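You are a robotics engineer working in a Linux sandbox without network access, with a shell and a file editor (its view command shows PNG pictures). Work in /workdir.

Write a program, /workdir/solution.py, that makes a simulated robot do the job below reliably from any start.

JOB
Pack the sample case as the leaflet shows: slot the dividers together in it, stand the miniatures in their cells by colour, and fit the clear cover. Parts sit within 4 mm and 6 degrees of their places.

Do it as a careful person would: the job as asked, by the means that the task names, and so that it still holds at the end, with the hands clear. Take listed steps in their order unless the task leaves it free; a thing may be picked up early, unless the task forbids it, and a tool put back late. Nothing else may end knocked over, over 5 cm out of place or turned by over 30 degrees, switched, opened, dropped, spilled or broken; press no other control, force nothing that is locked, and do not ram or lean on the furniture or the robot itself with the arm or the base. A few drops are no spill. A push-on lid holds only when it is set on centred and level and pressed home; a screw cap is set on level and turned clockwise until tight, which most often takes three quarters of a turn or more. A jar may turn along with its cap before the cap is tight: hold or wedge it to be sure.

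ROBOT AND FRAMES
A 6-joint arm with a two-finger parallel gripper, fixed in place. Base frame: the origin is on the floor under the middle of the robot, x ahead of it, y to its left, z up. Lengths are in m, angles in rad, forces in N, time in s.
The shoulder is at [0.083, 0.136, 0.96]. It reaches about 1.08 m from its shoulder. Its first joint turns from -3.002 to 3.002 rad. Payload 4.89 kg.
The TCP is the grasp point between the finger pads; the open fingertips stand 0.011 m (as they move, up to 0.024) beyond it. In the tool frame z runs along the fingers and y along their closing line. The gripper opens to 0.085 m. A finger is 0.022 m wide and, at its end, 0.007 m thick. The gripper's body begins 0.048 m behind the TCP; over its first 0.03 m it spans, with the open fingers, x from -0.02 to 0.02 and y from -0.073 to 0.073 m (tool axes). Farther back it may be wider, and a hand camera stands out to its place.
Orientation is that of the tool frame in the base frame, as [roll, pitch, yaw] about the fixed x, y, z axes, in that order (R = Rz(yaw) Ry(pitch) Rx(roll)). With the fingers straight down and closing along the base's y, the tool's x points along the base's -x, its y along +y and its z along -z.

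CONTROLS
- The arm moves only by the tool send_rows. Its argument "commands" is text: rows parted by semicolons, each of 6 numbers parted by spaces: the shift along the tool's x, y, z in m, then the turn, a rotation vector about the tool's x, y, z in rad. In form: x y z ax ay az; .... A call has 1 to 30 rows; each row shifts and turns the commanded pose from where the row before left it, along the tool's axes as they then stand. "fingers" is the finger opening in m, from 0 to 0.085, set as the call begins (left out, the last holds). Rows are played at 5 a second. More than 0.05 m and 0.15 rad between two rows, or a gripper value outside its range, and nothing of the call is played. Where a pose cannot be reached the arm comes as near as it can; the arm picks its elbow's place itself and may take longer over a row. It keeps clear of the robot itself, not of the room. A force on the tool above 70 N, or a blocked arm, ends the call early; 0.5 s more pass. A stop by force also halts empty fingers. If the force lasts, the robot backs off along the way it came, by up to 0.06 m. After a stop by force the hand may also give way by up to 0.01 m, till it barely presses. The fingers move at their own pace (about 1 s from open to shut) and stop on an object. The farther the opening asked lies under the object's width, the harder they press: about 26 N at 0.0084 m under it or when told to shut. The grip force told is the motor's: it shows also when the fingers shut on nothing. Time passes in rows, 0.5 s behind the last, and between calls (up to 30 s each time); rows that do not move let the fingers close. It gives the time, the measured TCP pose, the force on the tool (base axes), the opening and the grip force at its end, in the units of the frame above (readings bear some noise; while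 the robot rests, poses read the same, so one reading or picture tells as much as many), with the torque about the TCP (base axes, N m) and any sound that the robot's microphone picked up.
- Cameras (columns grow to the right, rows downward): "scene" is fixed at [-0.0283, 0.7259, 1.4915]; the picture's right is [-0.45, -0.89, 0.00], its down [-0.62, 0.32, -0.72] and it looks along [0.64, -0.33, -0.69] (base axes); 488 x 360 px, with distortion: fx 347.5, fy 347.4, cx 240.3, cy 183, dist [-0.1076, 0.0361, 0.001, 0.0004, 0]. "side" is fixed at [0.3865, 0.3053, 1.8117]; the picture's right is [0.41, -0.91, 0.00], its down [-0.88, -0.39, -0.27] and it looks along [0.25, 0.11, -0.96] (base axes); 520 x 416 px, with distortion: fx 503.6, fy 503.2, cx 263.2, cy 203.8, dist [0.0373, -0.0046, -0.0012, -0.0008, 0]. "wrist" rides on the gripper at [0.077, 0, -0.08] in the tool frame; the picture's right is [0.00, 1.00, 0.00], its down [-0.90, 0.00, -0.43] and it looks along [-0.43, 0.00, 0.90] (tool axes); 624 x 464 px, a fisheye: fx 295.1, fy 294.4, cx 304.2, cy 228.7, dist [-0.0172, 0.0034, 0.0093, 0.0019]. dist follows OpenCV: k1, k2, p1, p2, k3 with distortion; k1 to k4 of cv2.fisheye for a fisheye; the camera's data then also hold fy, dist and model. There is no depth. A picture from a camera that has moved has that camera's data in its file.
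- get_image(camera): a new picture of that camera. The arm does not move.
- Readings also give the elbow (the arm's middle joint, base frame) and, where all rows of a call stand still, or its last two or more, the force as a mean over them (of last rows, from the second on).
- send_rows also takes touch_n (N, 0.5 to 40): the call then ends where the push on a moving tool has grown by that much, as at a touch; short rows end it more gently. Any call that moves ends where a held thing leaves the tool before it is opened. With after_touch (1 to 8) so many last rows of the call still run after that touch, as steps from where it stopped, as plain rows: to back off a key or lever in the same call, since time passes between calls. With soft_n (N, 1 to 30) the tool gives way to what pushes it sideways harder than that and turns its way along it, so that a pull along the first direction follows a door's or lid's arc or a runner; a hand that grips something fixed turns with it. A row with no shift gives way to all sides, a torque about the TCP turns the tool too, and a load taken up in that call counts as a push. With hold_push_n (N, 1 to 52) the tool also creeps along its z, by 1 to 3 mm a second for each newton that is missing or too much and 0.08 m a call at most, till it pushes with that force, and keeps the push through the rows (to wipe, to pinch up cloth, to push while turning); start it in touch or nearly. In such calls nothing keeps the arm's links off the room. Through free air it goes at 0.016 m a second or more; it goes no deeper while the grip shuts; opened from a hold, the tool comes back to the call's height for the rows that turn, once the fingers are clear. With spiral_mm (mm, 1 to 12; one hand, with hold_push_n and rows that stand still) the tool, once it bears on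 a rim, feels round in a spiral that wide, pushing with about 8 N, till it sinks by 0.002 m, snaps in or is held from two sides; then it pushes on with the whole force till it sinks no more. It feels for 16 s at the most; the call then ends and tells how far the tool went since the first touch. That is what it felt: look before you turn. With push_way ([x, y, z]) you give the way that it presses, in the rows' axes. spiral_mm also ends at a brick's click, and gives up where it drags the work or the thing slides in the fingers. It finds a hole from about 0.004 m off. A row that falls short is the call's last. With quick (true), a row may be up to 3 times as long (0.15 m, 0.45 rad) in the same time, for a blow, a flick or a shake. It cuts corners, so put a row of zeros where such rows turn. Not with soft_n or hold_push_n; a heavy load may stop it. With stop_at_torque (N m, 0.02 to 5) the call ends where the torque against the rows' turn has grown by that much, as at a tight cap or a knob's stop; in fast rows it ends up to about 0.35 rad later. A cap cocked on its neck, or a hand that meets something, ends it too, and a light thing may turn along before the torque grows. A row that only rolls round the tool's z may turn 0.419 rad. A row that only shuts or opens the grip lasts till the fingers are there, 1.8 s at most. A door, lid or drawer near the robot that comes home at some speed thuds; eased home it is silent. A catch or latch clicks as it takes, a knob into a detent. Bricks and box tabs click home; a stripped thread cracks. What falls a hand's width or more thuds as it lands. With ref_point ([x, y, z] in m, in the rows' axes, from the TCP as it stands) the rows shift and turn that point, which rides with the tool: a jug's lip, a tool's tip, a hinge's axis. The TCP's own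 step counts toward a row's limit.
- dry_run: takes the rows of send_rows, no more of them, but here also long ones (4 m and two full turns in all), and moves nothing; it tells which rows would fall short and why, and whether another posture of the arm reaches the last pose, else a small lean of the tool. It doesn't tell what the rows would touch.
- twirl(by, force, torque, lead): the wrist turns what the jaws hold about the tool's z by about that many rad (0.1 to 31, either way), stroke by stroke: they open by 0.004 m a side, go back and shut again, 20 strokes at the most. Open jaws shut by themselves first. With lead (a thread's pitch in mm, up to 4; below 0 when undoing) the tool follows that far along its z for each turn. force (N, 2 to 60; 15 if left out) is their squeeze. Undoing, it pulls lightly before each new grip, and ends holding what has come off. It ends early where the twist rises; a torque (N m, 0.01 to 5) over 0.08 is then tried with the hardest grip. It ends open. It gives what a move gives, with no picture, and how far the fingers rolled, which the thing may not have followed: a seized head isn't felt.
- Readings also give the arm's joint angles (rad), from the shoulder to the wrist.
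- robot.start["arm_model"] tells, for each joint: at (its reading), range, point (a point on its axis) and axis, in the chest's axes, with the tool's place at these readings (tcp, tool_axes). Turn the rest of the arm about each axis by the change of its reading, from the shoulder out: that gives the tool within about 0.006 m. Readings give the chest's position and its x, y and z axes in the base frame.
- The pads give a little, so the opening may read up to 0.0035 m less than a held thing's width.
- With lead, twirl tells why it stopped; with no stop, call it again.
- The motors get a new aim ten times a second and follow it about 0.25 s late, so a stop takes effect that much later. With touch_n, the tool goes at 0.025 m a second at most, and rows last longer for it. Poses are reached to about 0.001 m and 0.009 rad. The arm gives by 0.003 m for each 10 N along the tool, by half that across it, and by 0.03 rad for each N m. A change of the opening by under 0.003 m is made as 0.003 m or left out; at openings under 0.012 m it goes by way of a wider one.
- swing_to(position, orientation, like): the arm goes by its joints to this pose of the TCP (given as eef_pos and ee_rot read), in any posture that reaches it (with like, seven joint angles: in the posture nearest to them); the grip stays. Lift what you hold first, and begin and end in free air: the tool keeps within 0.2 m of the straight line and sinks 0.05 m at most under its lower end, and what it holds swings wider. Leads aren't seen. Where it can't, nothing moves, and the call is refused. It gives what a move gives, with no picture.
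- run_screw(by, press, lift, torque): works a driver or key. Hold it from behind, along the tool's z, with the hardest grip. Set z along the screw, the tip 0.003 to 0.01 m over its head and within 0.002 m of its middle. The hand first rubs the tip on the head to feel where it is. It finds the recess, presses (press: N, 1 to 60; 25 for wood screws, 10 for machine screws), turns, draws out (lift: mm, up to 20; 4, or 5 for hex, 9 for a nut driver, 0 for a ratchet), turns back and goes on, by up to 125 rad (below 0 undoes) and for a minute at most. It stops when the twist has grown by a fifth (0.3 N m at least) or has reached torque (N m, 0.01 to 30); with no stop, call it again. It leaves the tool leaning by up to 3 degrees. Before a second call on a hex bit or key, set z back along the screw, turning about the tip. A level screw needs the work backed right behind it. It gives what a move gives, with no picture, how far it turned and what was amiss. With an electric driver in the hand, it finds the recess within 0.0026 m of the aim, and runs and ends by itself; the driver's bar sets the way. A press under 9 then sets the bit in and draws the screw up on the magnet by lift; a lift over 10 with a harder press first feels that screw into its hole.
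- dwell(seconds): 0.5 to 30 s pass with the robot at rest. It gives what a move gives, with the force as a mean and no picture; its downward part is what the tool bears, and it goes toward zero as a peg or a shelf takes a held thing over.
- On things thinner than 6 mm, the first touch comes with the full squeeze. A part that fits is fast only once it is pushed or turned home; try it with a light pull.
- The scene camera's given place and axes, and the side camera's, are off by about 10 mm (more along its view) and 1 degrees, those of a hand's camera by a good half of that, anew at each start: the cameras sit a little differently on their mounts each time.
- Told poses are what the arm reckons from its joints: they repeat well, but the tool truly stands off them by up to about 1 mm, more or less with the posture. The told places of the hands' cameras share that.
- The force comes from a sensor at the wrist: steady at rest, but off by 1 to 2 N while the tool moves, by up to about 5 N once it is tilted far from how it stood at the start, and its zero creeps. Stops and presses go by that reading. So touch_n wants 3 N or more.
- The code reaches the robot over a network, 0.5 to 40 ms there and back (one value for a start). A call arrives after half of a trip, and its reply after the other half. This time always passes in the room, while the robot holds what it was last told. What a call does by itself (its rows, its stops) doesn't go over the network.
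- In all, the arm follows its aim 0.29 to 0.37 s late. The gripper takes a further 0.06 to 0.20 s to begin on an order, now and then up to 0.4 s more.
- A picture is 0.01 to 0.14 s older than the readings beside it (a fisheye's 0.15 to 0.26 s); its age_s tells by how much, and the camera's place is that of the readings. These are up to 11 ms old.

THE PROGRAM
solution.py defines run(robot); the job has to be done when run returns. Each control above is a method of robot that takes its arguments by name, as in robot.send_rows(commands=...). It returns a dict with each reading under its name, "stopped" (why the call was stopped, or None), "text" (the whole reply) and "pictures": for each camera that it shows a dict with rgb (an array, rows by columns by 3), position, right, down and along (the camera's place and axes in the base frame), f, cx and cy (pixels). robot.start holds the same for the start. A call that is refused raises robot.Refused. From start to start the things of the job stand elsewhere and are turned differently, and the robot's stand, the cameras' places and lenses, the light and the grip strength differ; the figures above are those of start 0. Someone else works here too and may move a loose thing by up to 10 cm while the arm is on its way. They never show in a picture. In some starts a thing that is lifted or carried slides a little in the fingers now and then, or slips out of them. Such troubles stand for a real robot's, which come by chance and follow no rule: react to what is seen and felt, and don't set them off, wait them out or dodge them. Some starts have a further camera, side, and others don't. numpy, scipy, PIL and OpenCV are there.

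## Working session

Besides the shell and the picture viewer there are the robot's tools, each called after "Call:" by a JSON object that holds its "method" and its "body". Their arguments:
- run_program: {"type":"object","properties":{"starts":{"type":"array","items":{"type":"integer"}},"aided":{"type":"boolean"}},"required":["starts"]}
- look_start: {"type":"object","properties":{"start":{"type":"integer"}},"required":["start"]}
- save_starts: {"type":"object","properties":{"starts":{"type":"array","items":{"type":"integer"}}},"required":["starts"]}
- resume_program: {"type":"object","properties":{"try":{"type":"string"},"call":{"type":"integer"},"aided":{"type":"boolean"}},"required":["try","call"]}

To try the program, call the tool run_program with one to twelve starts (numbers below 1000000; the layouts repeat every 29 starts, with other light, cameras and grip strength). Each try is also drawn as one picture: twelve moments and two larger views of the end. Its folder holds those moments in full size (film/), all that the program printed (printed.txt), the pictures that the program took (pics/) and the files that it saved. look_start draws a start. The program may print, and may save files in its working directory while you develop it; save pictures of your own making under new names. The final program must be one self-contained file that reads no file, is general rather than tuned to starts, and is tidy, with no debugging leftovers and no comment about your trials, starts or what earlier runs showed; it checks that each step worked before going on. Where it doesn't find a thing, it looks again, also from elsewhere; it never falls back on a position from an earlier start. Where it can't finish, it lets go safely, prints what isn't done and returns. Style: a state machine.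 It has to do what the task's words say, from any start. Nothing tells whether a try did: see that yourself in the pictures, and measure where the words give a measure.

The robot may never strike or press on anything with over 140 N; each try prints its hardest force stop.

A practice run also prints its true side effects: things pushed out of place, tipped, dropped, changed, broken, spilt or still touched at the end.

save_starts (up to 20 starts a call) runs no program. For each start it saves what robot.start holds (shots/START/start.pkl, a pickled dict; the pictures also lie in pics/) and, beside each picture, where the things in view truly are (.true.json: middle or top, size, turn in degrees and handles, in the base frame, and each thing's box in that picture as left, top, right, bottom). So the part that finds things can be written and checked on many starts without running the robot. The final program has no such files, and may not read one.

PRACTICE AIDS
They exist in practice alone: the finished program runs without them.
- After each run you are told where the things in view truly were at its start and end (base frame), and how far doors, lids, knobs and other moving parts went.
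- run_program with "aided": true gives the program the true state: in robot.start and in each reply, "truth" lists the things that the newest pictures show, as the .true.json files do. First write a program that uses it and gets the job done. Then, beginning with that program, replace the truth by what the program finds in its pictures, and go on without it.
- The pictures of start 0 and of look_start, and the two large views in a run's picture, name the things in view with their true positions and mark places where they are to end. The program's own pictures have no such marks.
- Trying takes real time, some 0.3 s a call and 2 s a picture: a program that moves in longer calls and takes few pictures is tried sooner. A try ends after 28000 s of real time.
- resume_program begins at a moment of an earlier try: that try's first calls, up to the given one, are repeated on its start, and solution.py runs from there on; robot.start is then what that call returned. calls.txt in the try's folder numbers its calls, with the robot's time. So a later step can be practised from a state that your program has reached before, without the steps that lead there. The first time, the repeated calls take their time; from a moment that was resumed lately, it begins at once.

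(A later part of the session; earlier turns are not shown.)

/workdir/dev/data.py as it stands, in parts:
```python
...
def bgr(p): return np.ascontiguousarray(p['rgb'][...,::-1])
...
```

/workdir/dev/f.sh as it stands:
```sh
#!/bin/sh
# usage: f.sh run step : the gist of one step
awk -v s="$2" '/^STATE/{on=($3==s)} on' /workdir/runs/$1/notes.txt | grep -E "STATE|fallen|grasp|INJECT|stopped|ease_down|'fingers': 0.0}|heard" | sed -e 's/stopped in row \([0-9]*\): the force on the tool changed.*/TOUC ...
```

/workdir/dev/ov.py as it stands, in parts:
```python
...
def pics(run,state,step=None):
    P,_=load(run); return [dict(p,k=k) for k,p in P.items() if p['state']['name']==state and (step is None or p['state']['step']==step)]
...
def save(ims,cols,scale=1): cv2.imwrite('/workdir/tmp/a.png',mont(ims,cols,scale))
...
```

Call:
{"method": "run_program", "body": {"starts": [10,11,13,15,16,18,20,21,22,23], "aided": true}}

```text
start 10: the program ran to its end; ended at 396 s after 204 calls; force stops 0; side effects: none; picture: runs/023_start10/film.png
truly, at the start (base frame, m): sample case middle [0.556, 0.422, 0.767], turned 165.0 degrees; long divider middle [0.834, 0.339, 0.768], turned -45.0 degrees; long divider middle [0.856, 0.361, 0.768], turned -45.0 degrees; short divider middle [0.768, 0.279, 0.768], turned -45.0 degrees; short divider middle [0.792, 0.297, 0.768], turned -45.0 degrees; short divider middle [0.813, 0.318, 0.768], turned -45.0 degrees; red miniature middle [0.481, 0.604, 0.789], turned -19.0 degrees; red miniature middle [0.364, 0.691, 0.789], turned 76.0 degrees; red miniature middle [0.415, 0.643, 0.789], turned 147.0 degrees; blue miniature middle [0.219, 0.744, 0.789], turned -118.0 degrees; blue miniature middle [0.247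, 0.53, 0.789], turned 15.0 degrees; blue miniature middle [0.468, 0.713, 0.789], turned 84.0 degrees; green miniature middle [0.28, 0.675, 0.789], turned 57.0 degrees; green miniature middle [0.533, 0.645, 0.789], turned 33.0 degrees; green miniature middle [0.417, 0.521, 0.789], turned -72.0 degrees; white miniature middle [0.415, 0.755, 0.789], turned -145.0 degrees
truly, at the end (base frame, m): sample case middle [0.555, 0.423, 0.767], turned 165.0 degrees; long divider middle [0.754, 0.304, 0.784], turned -45.0 degrees; long divider middle [0.549, 0.401, 0.77], turned 165.0 degrees; short divider middle [0.768, 0.278, 0.768], turned -45.0 degrees; short divider middle [0.792, 0.297, 0.768], turned -45.0 degrees; short divider middle [0.813, 0.318, 0.768], turned -45.0 degrees; red miniature middle [0.481, 0.604, 0.789], turned -19.0 degrees; red miniature middle [0.364, 0.691, 0.789], turned 76.0 degrees; red miniature middle [0.415, 0.643, 0.789], turned 147.0 degrees; blue miniature middle [0.219, 0.744, 0.789], turned -118.0 degrees; blue miniature middle [0.247, 0.53, 0.789], turned 15.0 degrees; blue miniature middle [0.468, 0.713, 0.789], turned 84.0 degrees; green miniature middle [0.28, 0.675, 0.789], turned 57.0 degrees; green miniature middle [0.533, 0.645, 0.789], turned 33.0 degrees; green miniature middle [0.417, 0.521, 0.789], turned -72.0 degrees; white miniature middle [0.415, 0.755, 0.789], turned -145.0 degrees
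drops {0: 0.5}
Cannot finish: STOP
Not in place: long divider, short divider, short divider, short divider, red miniature, red miniature, red miniature, blue miniature, blue miniature, blue miniature, green miniature, green miniature, green miniature, white miniature, white miniature, white miniature, cover
MB 394 calls 204 pics 81 real 305 repeats {'approach0': 5, 'take0': 4, 'carry0': 3, 'choose0': 7, 'size_up_divider0': 6, 'survey0': 2, 'take_stock0': 2, 'read_rack0': 2}

start 11: the program ran to its end; ended at 213 s after 108 calls; force stops 0; side effects: none; picture: runs/023_start11/film.png
truly, at the start (base frame, m): sample case middle [0.682, 0.444, 0.767], turned -142.0 degrees; long divider middle [0.94, 0.304, 0.768], turned -45.0 degrees; long divider middle [0.962, 0.326, 0.768], turned -45.0 degrees; short divider middle [0.877, 0.241, 0.768], turned -45.0 degrees; short divider middle [0.898, 0.262, 0.768], turned -45.0 degrees; short divider middle [0.919, 0.283, 0.768], turned -45.0 degrees; red miniature middle [0.487, 0.628, 0.789], turned -26.0 degrees; red miniature middle [0.299, 0.677, 0.789], turned -106.0 degrees; red miniature middle [0.553, 0.555, 0.789], turned 39.0 degrees; blue miniature middle [0.318, 0.573, 0.789], turned -164.0 degrees; blue miniature middle [0.37, 0.497, 0.789], turned 110.0 degrees; blue miniature middle [0.608, 0.669, 0.789], turned -47.0 degrees; green miniature middle [0.457, 0.698, 0.789], turned 5.0 degrees; green miniature middle [0.581, 0.615, 0.789], turned -136.0 degrees; green miniature middle [0.496, 0.346, 0.789], turned -60.0 degrees; white miniature middle [0.423, 0.812, 0.789], turned -115.0 degrees
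truly, at the end (base frame, m): sample case middle [0.682, 0.444, 0.767], turned -142.0 degrees; long divider middle [0.668, 0.461, 0.77], turned 38.0 degrees; long divider middle [0.962, 0.326, 0.768], turned -45.0 degrees; short divider middle [0.877, 0.241, 0.768], turned -45.0 degrees; short divider middle [0.898, 0.262, 0.768], turned -45.0 degrees; short divider middle [0.919, 0.283, 0.768], turned -45.0 degrees; red miniature middle [0.487, 0.628, 0.789], turned -26.0 degrees; red miniature middle [0.299, 0.677, 0.789], turned -106.0 degrees; red miniature middle [0.553, 0.555, 0.789], turned 39.0 degrees; blue miniature middle [0.318, 0.573, 0.789], turned -164.0 degrees; blue miniature middle [0.37, 0.497, 0.789], turned 110.0 degrees; blue miniature middle [0.608, 0.669, 0.789], turned -47.0 degrees; green miniature middle [0.457, 0.698, 0.789], turned 5.0 degrees; green miniature middle [0.581, 0.615, 0.789], turned -136.0 degrees; green miniature middle [0.496, 0.346, 0.789], turned -60.0 degrees; white miniature middle [0.423, 0.812, 0.789], turned -115.0 degrees
drops {0: 0.53}
Cannot finish: STOP
Not in place: long divider, short divider, short divider, short divider, red miniature, red miniature, red miniature, blue miniature, blue miniature, blue miniature, green miniature, green miniature, green miniature, white miniature, white miniature, white miniature, cover
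MB 334 calls 108 pics 30 real 170 repeats {'approach0': 2, 'take0': 3, 'carry0': 3, 'choose0': 3, 'size_up_divider0': 2}

start 13: the program ran to its end; ended at 241 s after 133 calls; force stops 0; side effects: none; picture: runs/023_start13/film.png
truly, at the start (base frame, m): sample case middle [0.686, 0.402, 0.767], turned 9.0 degrees; long divider middle [0.94, 0.304, 0.768], turned -45.0 degrees; long divider middle [0.962, 0.325, 0.768], turned -45.0 degrees; short divider middle [0.877, 0.24, 0.768], turned -45.0 degrees; short divider middle [0.898, 0.262, 0.768], turned -45.0 degrees; short divider middle [0.919, 0.283, 0.768], turned -45.0 degrees; red miniature middle [0.509, 0.625, 0.789], turned -37.0 degrees; red miniature middle [0.398, 0.632, 0.789], turned -159.0 degrees; red miniature middle [0.563, 0.563, 0.789], turned 19.0 degrees; blue miniature middle [0.276, 0.624, 0.789], turned -46.0 degrees; blue miniature middle [0.345, 0.559, 0.789], turned -147.0 degrees; blue miniature middle [0.662, 0.669, 0.789], turned -33.0 degrees; green miniature middle [0.343, 0.668, 0.789], turned 79.0 degrees; green miniature middle [0.722, 0.597, 0.789], turned 23.0 degrees; green miniature middle [0.528, 0.5, 0.789], turned 66.0 degrees; white miniature middle [0.554, 0.698, 0.789], turned 7.0 degrees
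truly, at the end (base frame, m): sample case middle [0.688, 0.402, 0.767], turned 9.0 degrees; long divider middle [0.692, 0.381, 0.77], turned 9.0 degrees; long divider middle [0.684, 0.424, 0.77], turned 9.0 degrees; short divider middle [0.877, 0.241, 0.768], turned -45.0 degrees; short divider middle [0.898, 0.261, 0.768], turned -45.0 degrees; short divider middle [0.919, 0.283, 0.768], turned -45.0 degrees; red miniature middle [0.509, 0.625, 0.789], turned -37.0 degrees; red miniature middle [0.398, 0.632, 0.789], turned -159.0 degrees; red miniature middle [0.563, 0.563, 0.789], turned 19.0 degrees; blue miniature middle [0.276, 0.624, 0.789], turned -46.0 degrees; blue miniature middle [0.345, 0.559, 0.789], turned -147.0 degrees; blue miniature middle [0.662, 0.669, 0.789], turned -33.0 degrees; green miniature middle [0.343, 0.668, 0.789], turned 79.0 degrees; green miniature middle [0.722, 0.597, 0.789], turned 23.0 degrees; green miniature middle [0.528, 0.5, 0.789], turned 66.0 degrees; white miniature middle [0.554, 0.698, 0.789], turned 7.0 degrees
drops {1: 0.63}
Cannot finish: STOP
Not in place: short divider, short divider, short divider, red miniature, red miniature, red miniature, blue miniature, blue miniature, blue miniature, green miniature, green miniature, green miniature, white miniature, white miniature, white miniature, cover
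MB 307 calls 133 pics 27 real 188 repeats {'carry0': 2, 'approach1': 2, 'take1': 3, 'carry1': 3, 'choose1': 3}

start 15: the program ran to its end; ended at 546 s after 275 calls; force stops 0; side effects: none; picture: runs/023_start15/film.png
truly, at the start (base frame, m): sample case middle [0.648, 0.486, 0.767], turned -44.0 degrees; long divider middle [0.905, 0.41, 0.768], turned -45.0 degrees; long divider middle [0.926, 0.431, 0.768], turned -45.0 degrees; short divider middle [0.841, 0.346, 0.768], turned -45.0 degrees; short divider middle [0.863, 0.368, 0.768], turned -45.0 degrees; short divider middle [0.884, 0.389, 0.768], turned -45.0 degrees; red miniature middle [0.447, 0.859, 0.789], turned 71.0 degrees; red miniature middle [0.352, 0.738, 0.789], turned 44.0 degrees; red miniature middle [0.493, 0.568, 0.789], turned 93.0 degrees; blue miniature middle [0.22, 0.723, 0.789], turned -120.0 degrees; blue miniature middle [0.316, 0.662, 0.789], turned 180.0 degrees; blue miniature middle [0.53, 0.781, 0.789], turned -31.0 degrees; green miniature middle [0.264, 0.793, 0.789], turned -147.0 degrees; green miniature middle [0.632, 0.691, 0.789], turned 95.0 degrees; green miniature middle [0.535, 0.705, 0.789], turned -130.0 degrees; white miniature middle [0.479, 0.952, 0.789], turned 132.0 degrees
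truly, at the end (base frame, m): sample case middle [0.648, 0.486, 0.767], turned -44.0 degrees; long divider middle [0.633, 0.471, 0.77], turned -44.0 degrees; long divider middle [0.664, 0.502, 0.77], turned 136.0 degrees; short divider middle [0.841, 0.346, 0.768], turned -45.0 degrees; short divider middle [0.862, 0.367, 0.768], turned -45.0 degrees; short divider middle [0.876, 0.387, 0.763], turned -45.0 degrees; red miniature middle [0.447, 0.859, 0.789], turned 71.0 degrees; red miniature middle [0.352, 0.738, 0.789], turned 44.0 degrees; red miniature middle [0.493, 0.568, 0.789], turned 93.0 degrees; blue miniature middle [0.22, 0.723, 0.789], turned -120.0 degrees; blue miniature middle [0.316, 0.662, 0.789], turned 180.0 degrees; blue miniature middle [0.53, 0.781, 0.789], turned -31.0 degrees; green miniature middle [0.264, 0.793, 0.789], turned -147.0 degrees; green miniature middle [0.632, 0.691, 0.789], turned 95.0 degrees; green miniature middle [0.535, 0.705, 0.789], turned -130.0 degrees; white miniature middle [0.479, 0.952, 0.789], turned 132.0 degrees
drops {1: 0.45}
Cannot finish: STOP
Not in place: short divider, short divider, short divider, red miniature, red miniature, red miniature, blue miniature, blue miniature, blue miniature, green miniature, green miniature, green miniature, white miniature, white miniature, white miniature, cover
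MB 371 calls 275 pics 73 real 368 repeats {'carry0': 2, 'approach1': 8, 'take1': 10, 'carry1': 3, 'choose1': 13, 'size_up_divider1': 5, 'plan_rescue1': 3, 'set_aside1': 3, 'survey1': 2, 'take_stock1': 2, 'read_rack1': 2}

start 16: the program ran to its end; ended at 236 s after 112 calls; force stops 0; side effects: none; picture: runs/023_start16/film.png
truly, at the start (base frame, m): sample case middle [0.572, 0.513, 0.767], turned 8.0 degrees; long divider middle [0.905, 0.41, 0.768], turned -45.0 degrees; long divider middle [0.931, 0.427, 0.768], turned -45.0 degrees; short divider middle [0.841, 0.346, 0.768], turned -45.0 degrees; short divider middle [0.863, 0.368, 0.768], turned -45.0 degrees; short divider middle [0.884, 0.389, 0.768], turned -45.0 degrees; red miniature middle [0.467, 0.779, 0.789], turned -148.0 degrees; red miniature middle [0.296, 0.817, 0.789], turned 125.0 degrees; red miniature middle [0.477, 0.676, 0.789], turned -52.0 degrees; blue miniature middle [0.317, 0.699, 0.789], turned -150.0 degrees; blue miniature middle [0.31, 0.566, 0.789], turned 150.0 degrees; blue miniature middle [0.627, 0.822, 0.789], turned 5.0 degrees; green miniature middle [0.354, 0.773, 0.789], turned 104.0 degrees; green miniature middle [0.599, 0.747, 0.789], turned -26.0 degrees; green miniature middle [0.447, 0.625, 0.789], turned -53.0 degrees; white miniature middle [0.476, 0.862, 0.789], turned -161.0 degrees
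truly, at the end (base frame, m): sample case middle [0.574, 0.513, 0.767], turned 8.0 degrees; long divider middle [0.576, 0.492, 0.77], turned -172.0 degrees; long divider middle [0.931, 0.427, 0.768], turned -45.0 degrees; short divider middle [0.841, 0.346, 0.768], turned -45.0 degrees; short divider middle [0.863, 0.368, 0.768], turned -45.0 degrees; short divider middle [0.884, 0.389, 0.768], turned -45.0 degrees; red miniature middle [0.467, 0.779, 0.789], turned -148.0 degrees; red miniature middle [0.296, 0.817, 0.789], turned 125.0 degrees; red miniature middle [0.477, 0.676, 0.789], turned -52.0 degrees; blue miniature middle [0.317, 0.699, 0.789], turned -150.0 degrees; blue miniature middle [0.31, 0.566, 0.789], turned 150.0 degrees; blue miniature middle [0.627, 0.822, 0.789], turned 5.0 degrees; green miniature middle [0.354, 0.773, 0.789], turned 104.0 degrees; green miniature middle [0.599, 0.747, 0.789], turned -26.0 degrees; green miniature middle [0.447, 0.625, 0.789], turned -53.0 degrees; white miniature middle [0.476, 0.862, 0.789], turned -161.0 degrees
drops {0: 0.6}
Cannot finish: STOP
Not in place: long divider, short divider, short divider, short divider, red miniature, red miniature, red miniature, blue miniature, blue miniature, blue miniature, green miniature, green miniature, green miniature, white miniature, white miniature, white miniature, cover
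MB 331 calls 112 pics 30 real 189 repeats {'approach0': 2, 'take0': 3, 'carry0': 3, 'choose0': 3, 'size_up_divider0': 2}

start 18: the program ran to its end; ended at 302 s after 174 calls; force stops 0; side effects: none; picture: runs/023_start18/film.png
truly, at the start (base frame, m): sample case middle [0.632, 0.48, 0.767], turned -122.0 degrees; long divider middle [0.851, 0.394, 0.768], turned -45.0 degrees; long divider middle [0.889, 0.397, 0.768], turned -45.0 degrees; short divider middle [0.806, 0.311, 0.768], turned -45.0 degrees; short divider middle [0.827, 0.332, 0.768], turned -45.0 degrees; short divider middle [0.849, 0.354, 0.768], turned -45.0 degrees; red miniature middle [0.413, 0.665, 0.789], turned -16.0 degrees; red miniature middle [0.256, 0.683, 0.789], turned 165.0 degrees; red miniature middle [0.55, 0.61, 0.789], turned -37.0 degrees; blue miniature middle [0.218, 0.619, 0.789], turned 16.0 degrees; blue miniature middle [0.305, 0.555, 0.789], turned -86.0 degrees; blue miniature middle [0.534, 0.787, 0.789], turned -19.0 degrees; green miniature middle [0.347, 0.714, 0.789], turned -39.0 degrees; green miniature middle [0.506, 0.723, 0.789], turned 13.0 degrees; green miniature middle [0.449, 0.557, 0.789], turned 147.0 degrees; white miniature middle [0.42, 0.831, 0.789], turned -23.0 degrees
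truly, at the end (base frame, m): sample case middle [0.631, 0.479, 0.767], turned -122.0 degrees; long divider middle [0.613, 0.491, 0.77], turned 58.0 degrees; long divider middle [0.89, 0.398, 0.768], turned -45.0 degrees; short divider middle [0.806, 0.311, 0.768], turned -45.0 degrees; short divider middle [0.827, 0.332, 0.768], turned -45.0 degrees; short divider middle [0.849, 0.354, 0.768], turned -45.0 degrees; red miniature middle [0.413, 0.665, 0.789], turned -16.0 degrees; red miniature middle [0.256, 0.683, 0.789], turned 165.0 degrees; red miniature middle [0.55, 0.61, 0.789], turned -37.0 degrees; blue miniature middle [0.218, 0.619, 0.789], turned 16.0 degrees; blue miniature middle [0.305, 0.555, 0.789], turned -86.0 degrees; blue miniature middle [0.534, 0.787, 0.789], turned -19.0 degrees; green miniature middle [0.347, 0.714, 0.789], turned -39.0 degrees; green miniature middle [0.506, 0.723, 0.789], turned 13.0 degrees; green miniature middle [0.449, 0.557, 0.789], turned 147.0 degrees; white miniature middle [0.42, 0.831, 0.789], turned -23.0 degrees
drops {0: 0.36}
Cannot finish: STOP
Not in place: long divider, short divider, short divider, short divider, red miniature, red miniature, red miniature, blue miniature, blue miniature, blue miniature, green miniature, green miniature, green miniature, white miniature, white miniature, white miniature, cover
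MB 339 calls 174 pics 44 real 238 repeats {'approach0': 2, 'take0': 3, 'carry0': 3, 'choose0': 3, 'size_up_divider0': 3, 'set_aside0': 2}

start 20: the program ran to its end; ended at 308 s after 163 calls; force stops 0; side effects: none; picture: runs/023_start20/film.png
truly, at the start (base frame, m): sample case middle [0.623, 0.483, 0.767], turned -53.0 degrees; long divider middle [0.905, 0.41, 0.768], turned -45.0 degrees; long divider middle [0.926, 0.431, 0.768], turned -45.0 degrees; short divider middle [0.841, 0.346, 0.768], turned -45.0 degrees; short divider middle [0.863, 0.368, 0.768], turned -45.0 degrees; short divider middle [0.884, 0.389, 0.768], turned -45.0 degrees; red miniature middle [0.413, 0.779, 0.789], turned 24.0 degrees; red miniature middle [0.283, 0.808, 0.789], turned -37.0 degrees; red miniature middle [0.479, 0.719, 0.789], turned 11.0 degrees; blue miniature middle [0.326, 0.728, 0.789], turned 64.0 degrees; blue miniature middle [0.288, 0.656, 0.789], turned 0.0 degrees; blue miniature middle [0.54, 0.753, 0.789], turned 10.0 degrees; green miniature middle [0.36, 0.856, 0.789], turned -144.0 degrees; green miniature middle [0.68, 0.635, 0.789], turned -168.0 degrees; green miniature middle [0.505, 0.621, 0.789], turned -62.0 degrees; white miniature middle [0.532, 0.866, 0.789], turned -90.0 degrees
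truly, at the end (base frame, m): sample case middle [0.624, 0.483, 0.767], turned -53.0 degrees; long divider middle [0.607, 0.47, 0.77], turned 127.0 degrees; long divider middle [0.642, 0.496, 0.77], turned 127.0 degrees; short divider middle [0.625, 0.483, 0.77], turned -143.0 degrees; short divider middle [0.863, 0.368, 0.768], turned -45.0 degrees; short divider middle [0.884, 0.389, 0.768], turned -45.0 degrees; red miniature middle [0.413, 0.779, 0.789], turned 24.0 degrees; red miniature middle [0.283, 0.808, 0.789], turned -37.0 degrees; red miniature middle [0.479, 0.719, 0.789], turned 11.0 degrees; blue miniature middle [0.326, 0.728, 0.789], turned 64.0 degrees; blue miniature middle [0.288, 0.656, 0.789], turned 0.0 degrees; blue miniature middle [0.54, 0.753, 0.789], turned 10.0 degrees; green miniature middle [0.36, 0.856, 0.789], turned -144.0 degrees; green miniature middle [0.68, 0.635, 0.789], turned -168.0 degrees; green miniature middle [0.505, 0.621, 0.789], turned -62.0 degrees; white miniature middle [0.532, 0.866, 0.789], turned -90.0 degrees
drops {2: 1.0}
Cannot finish: STOP
Not in place: short divider, short divider, red miniature, red miniature, red miniature, blue miniature, blue miniature, blue miniature, green miniature, green miniature, green miniature, white miniature, white miniature, white miniature, cover
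MB 317 calls 163 pics 30 real 228 repeats {'carry0': 2, 'carry1': 2, 'approach2': 2, 'take2': 3, 'carry2': 3, 'choose2': 3}

start 21: the program ran to its end; ended at 237 s after 127 calls; force stops 0; side effects: none; picture: runs/023_start21/film.png
truly, at the start (base frame, m): sample case middle [0.619, 0.293, 0.767], turned 143.0 degrees; long divider middle [0.94, 0.233, 0.768], turned -45.0 degrees; long divider middle [0.962, 0.255, 0.768], turned -45.0 degrees; short divider middle [0.877, 0.17, 0.768], turned -45.0 degrees; short divider middle [0.898, 0.191, 0.768], turned -45.0 degrees; short divider middle [0.919, 0.212, 0.768], turned -45.0 degrees; red miniature middle [0.504, 0.536, 0.789], turned -30.0 degrees; red miniature middle [0.375, 0.565, 0.789], turned -105.0 degrees; red miniature middle [0.652, 0.473, 0.789], turned 45.0 degrees; blue miniature middle [0.242, 0.565, 0.789], turned -123.0 degrees; blue miniature middle [0.289, 0.495, 0.789], turned 123.0 degrees; blue miniature middle [0.451, 0.619, 0.789], turned -69.0 degrees; green miniature middle [0.305, 0.611, 0.789], turned 80.0 degrees; green miniature middle [0.597, 0.521, 0.789], turned 143.0 degrees; green miniature middle [0.466, 0.408, 0.789], turned -47.0 degrees; white miniature middle [0.502, 0.712, 0.789], turned 148.0 degrees
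truly, at the end (base frame, m): sample case middle [0.62, 0.293, 0.767], turned 143.0 degrees; long divider middle [0.606, 0.275, 0.77], turned -37.0 degrees; long divider middle [0.633, 0.31, 0.77], turned 143.0 degrees; short divider middle [0.877, 0.17, 0.768], turned -45.0 degrees; short divider middle [0.898, 0.191, 0.768], turned -45.0 degrees; short divider middle [0.919, 0.212, 0.768], turned -45.0 degrees; red miniature middle [0.504, 0.536, 0.789], turned -30.0 degrees; red miniature middle [0.375, 0.565, 0.789], turned -105.0 degrees; red miniature middle [0.652, 0.473, 0.789], turned 45.0 degrees; blue miniature middle [0.242, 0.565, 0.789], turned -123.0 degrees; blue miniature middle [0.289, 0.495, 0.789], turned 123.0 degrees; blue miniature middle [0.451, 0.619, 0.789], turned -69.0 degrees; green miniature middle [0.305, 0.611, 0.789], turned 80.0 degrees; green miniature middle [0.597, 0.521, 0.789], turned 143.0 degrees; green miniature middle [0.466, 0.408, 0.789], turned -47.0 degrees; white miniature middle [0.502, 0.712, 0.789], turned 148.0 degrees
drops {1: 0.73}
Cannot finish: STOP
Not in place: short divider, short divider, short divider, red miniature, red miniature, red miniature, blue miniature, blue miniature, blue miniature, green miniature, green miniature, green miniature, white miniature, white miniature, white miniature, cover
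MB 308 calls 127 pics 27 real 181 repeats {'carry0': 2, 'approach1': 2, 'take1': 3, 'carry1': 3, 'choose1': 3}

start 22: the program ran to its end; ended at 268 s after 158 calls; force stops 0; side effects: none; picture: runs/023_start22/film.png
truly, at the start (base frame, m): sample case middle [0.577, 0.393, 0.767], turned -137.0 degrees; long divider middle [0.795, 0.309, 0.768], turned -45.0 degrees; long divider middle [0.82, 0.325, 0.768], turned -45.0 degrees; short divider middle [0.735, 0.24, 0.768], turned -45.0 degrees; short divider middle [0.757, 0.262, 0.768], turned -45.0 degrees; short divider middle [0.778, 0.283, 0.768], turned -45.0 degrees; red miniature middle [0.34, 0.639, 0.789], turned -49.0 degrees; red miniature middle [0.187, 0.681, 0.789], turned -131.0 degrees; red miniature middle [0.429, 0.525, 0.789], turned -48.0 degrees; blue miniature middle [0.217, 0.598, 0.789], turned 14.0 degrees; blue miniature middle [0.317, 0.438, 0.789], turned -21.0 degrees; blue miniature middle [0.364, 0.574, 0.789], turned 150.0 degrees; green miniature middle [0.381, 0.71, 0.789], turned -130.0 degrees; green miniature middle [0.496, 0.632, 0.789], turned -150.0 degrees; green miniature middle [0.412, 0.355, 0.789], turned 160.0 degrees; white miniature middle [0.421, 0.832, 0.789], turned -164.0 degrees
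truly, at the end (base frame, m): sample case middle [0.578, 0.392, 0.767], turned -138.0 degrees; long divider middle [0.563, 0.409, 0.77], turned 42.0 degrees; long divider middle [0.593, 0.376, 0.77], turned 42.0 degrees; short divider middle [0.819, 0.326, 0.768], turned -45.0 degrees; short divider middle [0.578, 0.393, 0.77], turned -48.0 degrees; short divider middle [0.778, 0.283, 0.768], turned -45.0 degrees; red miniature middle [0.34, 0.639, 0.789], turned -49.0 degrees; red miniature middle [0.187, 0.681, 0.789], turned -131.0 degrees; red miniature middle [0.429, 0.525, 0.789], turned -48.0 degrees; blue miniature middle [0.217, 0.598, 0.789], turned 14.0 degrees; blue miniature middle [0.317, 0.438, 0.789], turned -21.0 degrees; blue miniature middle [0.364, 0.574, 0.789], turned 150.0 degrees; green miniature middle [0.381, 0.71, 0.789], turned -130.0 degrees; green miniature middle [0.496, 0.632, 0.789], turned -150.0 degrees; green miniature middle [0.412, 0.355, 0.789], turned 160.0 degrees; white miniature middle [0.421, 0.832, 0.789], turned -164.0 degrees
drops {2: 0.92}
Cannot finish: STOP
Not in place: short divider, short divider, red miniature, red miniature, red miniature, blue miniature, blue miniature, blue miniature, green miniature, green miniature, green miniature, white miniature, white miniature, white miniature, cover
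MB 309 calls 158 pics 30 real 202 repeats {'carry0': 2, 'carry1': 2, 'approach2': 2, 'take2': 3, 'carry2': 3, 'choose2': 3}

start 23: the program ran to its end; ended at 229 s after 128 calls; force stops 0; side effects: none; picture: runs/023_start23/film.png
truly, at the start (base frame, m): sample case middle [0.632, 0.396, 0.767], turned -38.0 degrees; long divider middle [0.87, 0.304, 0.768], turned -45.0 degrees; long divider middle [0.891, 0.326, 0.768], turned -45.0 degrees; short divider middle [0.806, 0.241, 0.768], turned -45.0 degrees; short divider middle [0.827, 0.262, 0.768], turned -45.0 degrees; short divider middle [0.848, 0.283, 0.768], turned -45.0 degrees; red miniature middle [0.439, 0.657, 0.789], turned 176.0 degrees; red miniature middle [0.244, 0.639, 0.789], turned 46.0 degrees; red miniature middle [0.521, 0.548, 0.789], turned -60.0 degrees; blue miniature middle [0.167, 0.639, 0.789], turned 45.0 degrees; blue miniature middle [0.242, 0.539, 0.789], turned 0.0 degrees; blue miniature middle [0.511, 0.706, 0.789], turned -49.0 degrees; green miniature middle [0.293, 0.695, 0.789], turned 60.0 degrees; green miniature middle [0.547, 0.619, 0.789], turned 39.0 degrees; green miniature middle [0.45, 0.428, 0.789], turned 97.0 degrees; white miniature middle [0.496, 0.83, 0.789], turned -45.0 degrees
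truly, at the end (base frame, m): sample case middle [0.633, 0.396, 0.767], turned -38.0 degrees; long divider middle [0.62, 0.379, 0.77], turned -38.0 degrees; long divider middle [0.646, 0.413, 0.77], turned 142.0 degrees; short divider middle [0.806, 0.241, 0.768], turned -45.0 degrees; short divider middle [0.827, 0.262, 0.768], turned -45.0 degrees; short divider middle [0.848, 0.283, 0.768], turned -45.0 degrees; red miniature middle [0.439, 0.657, 0.789], turned 176.0 degrees; red miniature middle [0.244, 0.639, 0.789], turned 46.0 degrees; red miniature middle [0.521, 0.548, 0.789], turned -60.0 degrees; blue miniature middle [0.167, 0.639, 0.789], turned 45.0 degrees; blue miniature middle [0.242, 0.539, 0.789], turned 0.0 degrees; blue miniature middle [0.511, 0.706, 0.789], turned -49.0 degrees; green miniature middle [0.293, 0.695, 0.789], turned 60.0 degrees; green miniature middle [0.547, 0.619, 0.789], turned 39.0 degrees; green miniature middle [0.45, 0.428, 0.789], turned 97.0 degrees; white miniature middle [0.496, 0.83, 0.789], turned -45.0 degrees
drops {1: 0.79}
Cannot finish: STOP
Not in place: short divider, short divider, short divider, red miniature, red miniature, red miniature, blue miniature, blue miniature, blue miniature, green miniature, green miniature, green miniature, white miniature, white miniature, white miniature, cover
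MB 311 calls 128 pics 27 real 183 repeats {'carry0': 2, 'approach1': 2, 'take1': 3, 'carry1': 3, 'choose1': 3}
```

```bash
cd /workdir/dev; ./f.sh 023_start10 0 | grep -v "ease_down"| head -24; echo; ./f.sh 023_start15 1 | grep -v "ease_down" | head -40
```

```text
@approach @take  #33 t58 1 {'fingers': 0.0} [835.3 338.7 780.8] F [0.31 0.48 0.83] w2.7 
@carry  INJECT drop at row 5 of 14
 #36 t63 3 {'fingers': 0.05} [662.9 337. 899.9] F [1. 0.4 1.1] w50.4 heard: thud
 #37 t64 1 {'fingers': 0.0} [663. 337. 899.8] F [0.97 0.38 0.63] w0.0 
@recover @choose @size_up_divider  fallen long 0.39 [756. 306. 786.] tilt 13 err [1.9 2.3 2.4] true tilt 0
@size_up_divider  fallen long 0.35 [859. 363. 771.] tilt 20 err [2.8 2.2 3.4] true tilt 0
@size_up_divider  fallen long 0.32 [754. 304. 784.] tilt 2 err [-0.1 -0.4 0.3] true tilt 0
@survey @take_stock @read_rack @choose @approach @take  #93 t182 8 t5.0 [741. 318.8 814.3] F [-0.2 0.7 2.4] w15.6 TOUCH r5
@choose @approach @take  #99 t189 8 t5.0 [740.3 317. 814.1] F [1.1 0.1 1.7] w15.6 TOUCH r5
@choose @size_up_divider  fallen long 0.34 [755. 305. 785.] tilt 3 err [0.9 1.1 0.6] true tilt 0
@size_up_divider  fallen long 0.38 [857. 362. 772.] tilt 17 err [0.7 1.3 3.9] true tilt 0
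@size_up_divider  fallen long 0.29 [754. 304. 784.] tilt 1 err [-0.1 -0.3 -0. ] true tilt 0
@survey @take_stock @read_rack @choose @approach @choose @approach @take  #161 t316 1 {'fingers': 0.0} [856.5 360.2 780.8] F [-0.05 -0.39 0.87] w2.7 
@carry @square_up  #167 t331 16 t20.0 [538.5 358. 828.6] F [-0.4 0.8 2.5] w3.2 TOUCH r11
@carry @slot_in  #181 t351 5 t6.0 [548.8 401.3 782.9] F [-0.1 -0.3 1.7] w2.7 TOUCH r5
@press_divider  #184 t357 13 {'fingers': 0.0} [571.4 394.9 846.3] F [-0.3 0.5 0.9] w0.0 
 #186 t361 6 t8.0 [571.6 395.2 816.1] F [0.6 0.4 2.5] w0.0 TOUCH r6
@choose 

@approach @take  #66 t124 1 {'fingers': 0.0} [907.5 446.8 780.5] F [ 1.35 2.02 -2.15] w3.2 
@carry  INJECT drop at row 4 of 14
 #69 t128 3 {'fingers': 0.05} [774.2 448.6 900. ] F [-1.9 -0.1 -1.9] w49.9 heard: thud
 #70 t130 1 {'fingers': 0.0} [774.3 448.5 900. ] F [-1.97 -0.4 -1.84] w0.0 
@recover @choose @size_up_divider  fallen long 0.34 [877. 400. 786.] tilt 36 err [-1.5 -2.8 4.1] true tilt 30
@size_up_divider  fallen long 0.49 [876. 400. 786.] tilt 35 err [-2. -2.6 3.9] true tilt 30
@plan_rescue  grasp lack 0.0 thick 3 tilt 37 phi 15 slant 0.57 extra 0 at [-42. -0. 28.]
@take  #98 t200 1 {'fingers': 0.0} [829.6 422.9 809.7] F [-3.56 -0.51 -1.49] w5.5 
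@set_aside  #102 t208 6 t5.0 [874.6 448.1 818.6] F [-1.8 -0.2 -0.5] w2.9 TOUCH r6
 #103 t209 17 t8.0 [874.9 448.2 818.5] F [-1.2 -0.5 -0.4] w2.9 TOUCH r6
 #107 t214 5 t6.0 [870.2 444.4 802.2] F [-1.6 -0.4 -0.8] w2.9 TOUCH r5
@choose @approach @take  #114 t229 9 t5.0 [903.1 412.3 791.3] F [-1.8 -0.1 0.3] w15.9 TOUCH r9
@choose @approach @take  #120 t237 8 t5.0 [902.6 412.6 790.5] F [-2.7 -0.7 -2.1] w15.9 TOUCH r8
@choose @size_up_divider  fallen long 0.48 [906. 411. 773.] tilt 10 err [1. 0.3 4.9] true tilt 0
@survey @take_stock @read_rack @choose @approach @take  #156 t314 8 t5.0 [902.4 412.8 784.9] F [-2.1 -0.8 -0.5] w16.5 TOUCH r8
@choose @approach @take  #162 t322 8 t5.0 [902.4 412.6 785.2] F [-2.1 -0.4 -0.5] w16.5 TOUCH r8
@choose @approach @take  #169 t336 9 t5.0 [901.9 411.7 785.2] F [-0.6 -0.2 0.2] w16.5 TOUCH r9
@choose @size_up_divider  fallen long 0.46 [906. 412. 772.] tilt 12 err [1. 0.8 4. ] true tilt 0
@plan_rescue  grasp lack 0.0 thick 3 tilt 20 phi 15 slant 0.21 extra 0 at [-63. -0. 20.]
@take  #186 t374 1 {'fingers': 0.0} [852.7 455.6 790.6] F [-7.36 -4.77 -0.88] w4.9 
@set_aside  #191 t382 16 t8.0 [860.9 462.8 807.3] F [-1.3 -0.9 -0.3] w2.9 TOUCH r6
 #195 t387 5 t6.0 [856.2 458.5 792.8] F [-1.1 -0.1 -0.3] w2.9 TOUCH r5
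@choose @approach @choose @survey @take_stock @read_rack @choose @size_up_divider  fallen long 0.60 [906. 412. 780.] tilt 8 err [0.7 0.3 1.7] true tilt 9
@plan_rescue  grasp lack 0.0 thick 3 tilt 36 phi 30 slant -0.09 extra 17 at [-21. -0. 20.]
@take  #232 t472 1 {'fingers': 0.0} [877.3 432.7 793.9] F [-2.94 0.18 -2.74] w3.2 
@set_aside  #237 t480 16 t8.0 [885.9 437. 803.7] F [-2.7 -0.8 -1.8] w2.9 TOUCH r7
 #241 t485 5 t6.0 [882.8 432.6 787.8] F [-2.9 -0.7 -1.3] w2.9 TOUCH r5
@choose @approach @take  #248 t496 1 {'fingers': 0.0} [902.9 409.1 789.9] F [-0.06 0.06 -0.8 ] w2.9 
@carry @square_up  #254 t511 16 t20.0 [604.2 435.7 837.8] F [1.2 0.3 1.3] w2.9 TOUCH r11
@carry @slot_in  #268 t531 5 t6.0 [665.5 500.2 791.8] F [ 0.7 -0.1 1.3] w2.9 TOUCH r5
@press_divider  #271 t538 14 {'fingers': 0.0} [680.1 485.9 845.9] F [ 0.4 -0.5 0.2] w0.0 
@choose 
```

```bash
cd /workdir/dev; cat > t51.py <<'E'
from ov import *
ims=[]
q=pics('023_start10','size_up_divider'); ims+=[bgr(p) for p in q[12:18]]
q=pics('023_start15','size_up_divider'); ims+=[bgr(p) for p in q[9:12]+q[15:18]]
save([np.ascontiguousarray(i[40:340,130:490]) for i in ims],3,1.15)
for k in (0,12,18,24): print([(o['name'][0],np.round(np.array(o['centre'])*1e3).tolist(),o.get('tilt')) for o in q[k]['truth'] if 'divider' in o['name']])
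E
python3 t51.py
```

```text
[('l', [633.0, 470.0, 770.0], 0), ('l', [878.0, 403.0, 782.0], 30), ('s', [841.0, 346.0, 768.0], 0), ('s', [863.0, 368.0, 768.0], 0), ('s', [883.0, 388.0, 768.0], 4)]
[('l', [633.0, 470.0, 770.0], 0), ('l', [905.0, 411.0, 768.0], 0), ('s', [841.0, 346.0, 768.0], 0), ('s', [862.0, 367.0, 768.0], 4), ('s', [876.0, 387.0, 763.0], 90)]
[('l', [633.0, 470.0, 770.0], 0), ('l', [905.0, 411.0, 768.0], 0), ('s', [841.0, 346.0, 768.0], 0), ('s', [862.0, 367.0, 768.0], 5), ('s', [876.0, 387.0, 763.0], 90)]
[('l', [633.0, 470.0, 770.0], 0), ('l', [905.0, 412.0, 778.0], 9), ('s', [841.0, 346.0, 768.0], 0), ('s', [862.0, 367.0, 768.0], 4), ('s', [876.0, 387.0, 763.0], 90)]
```

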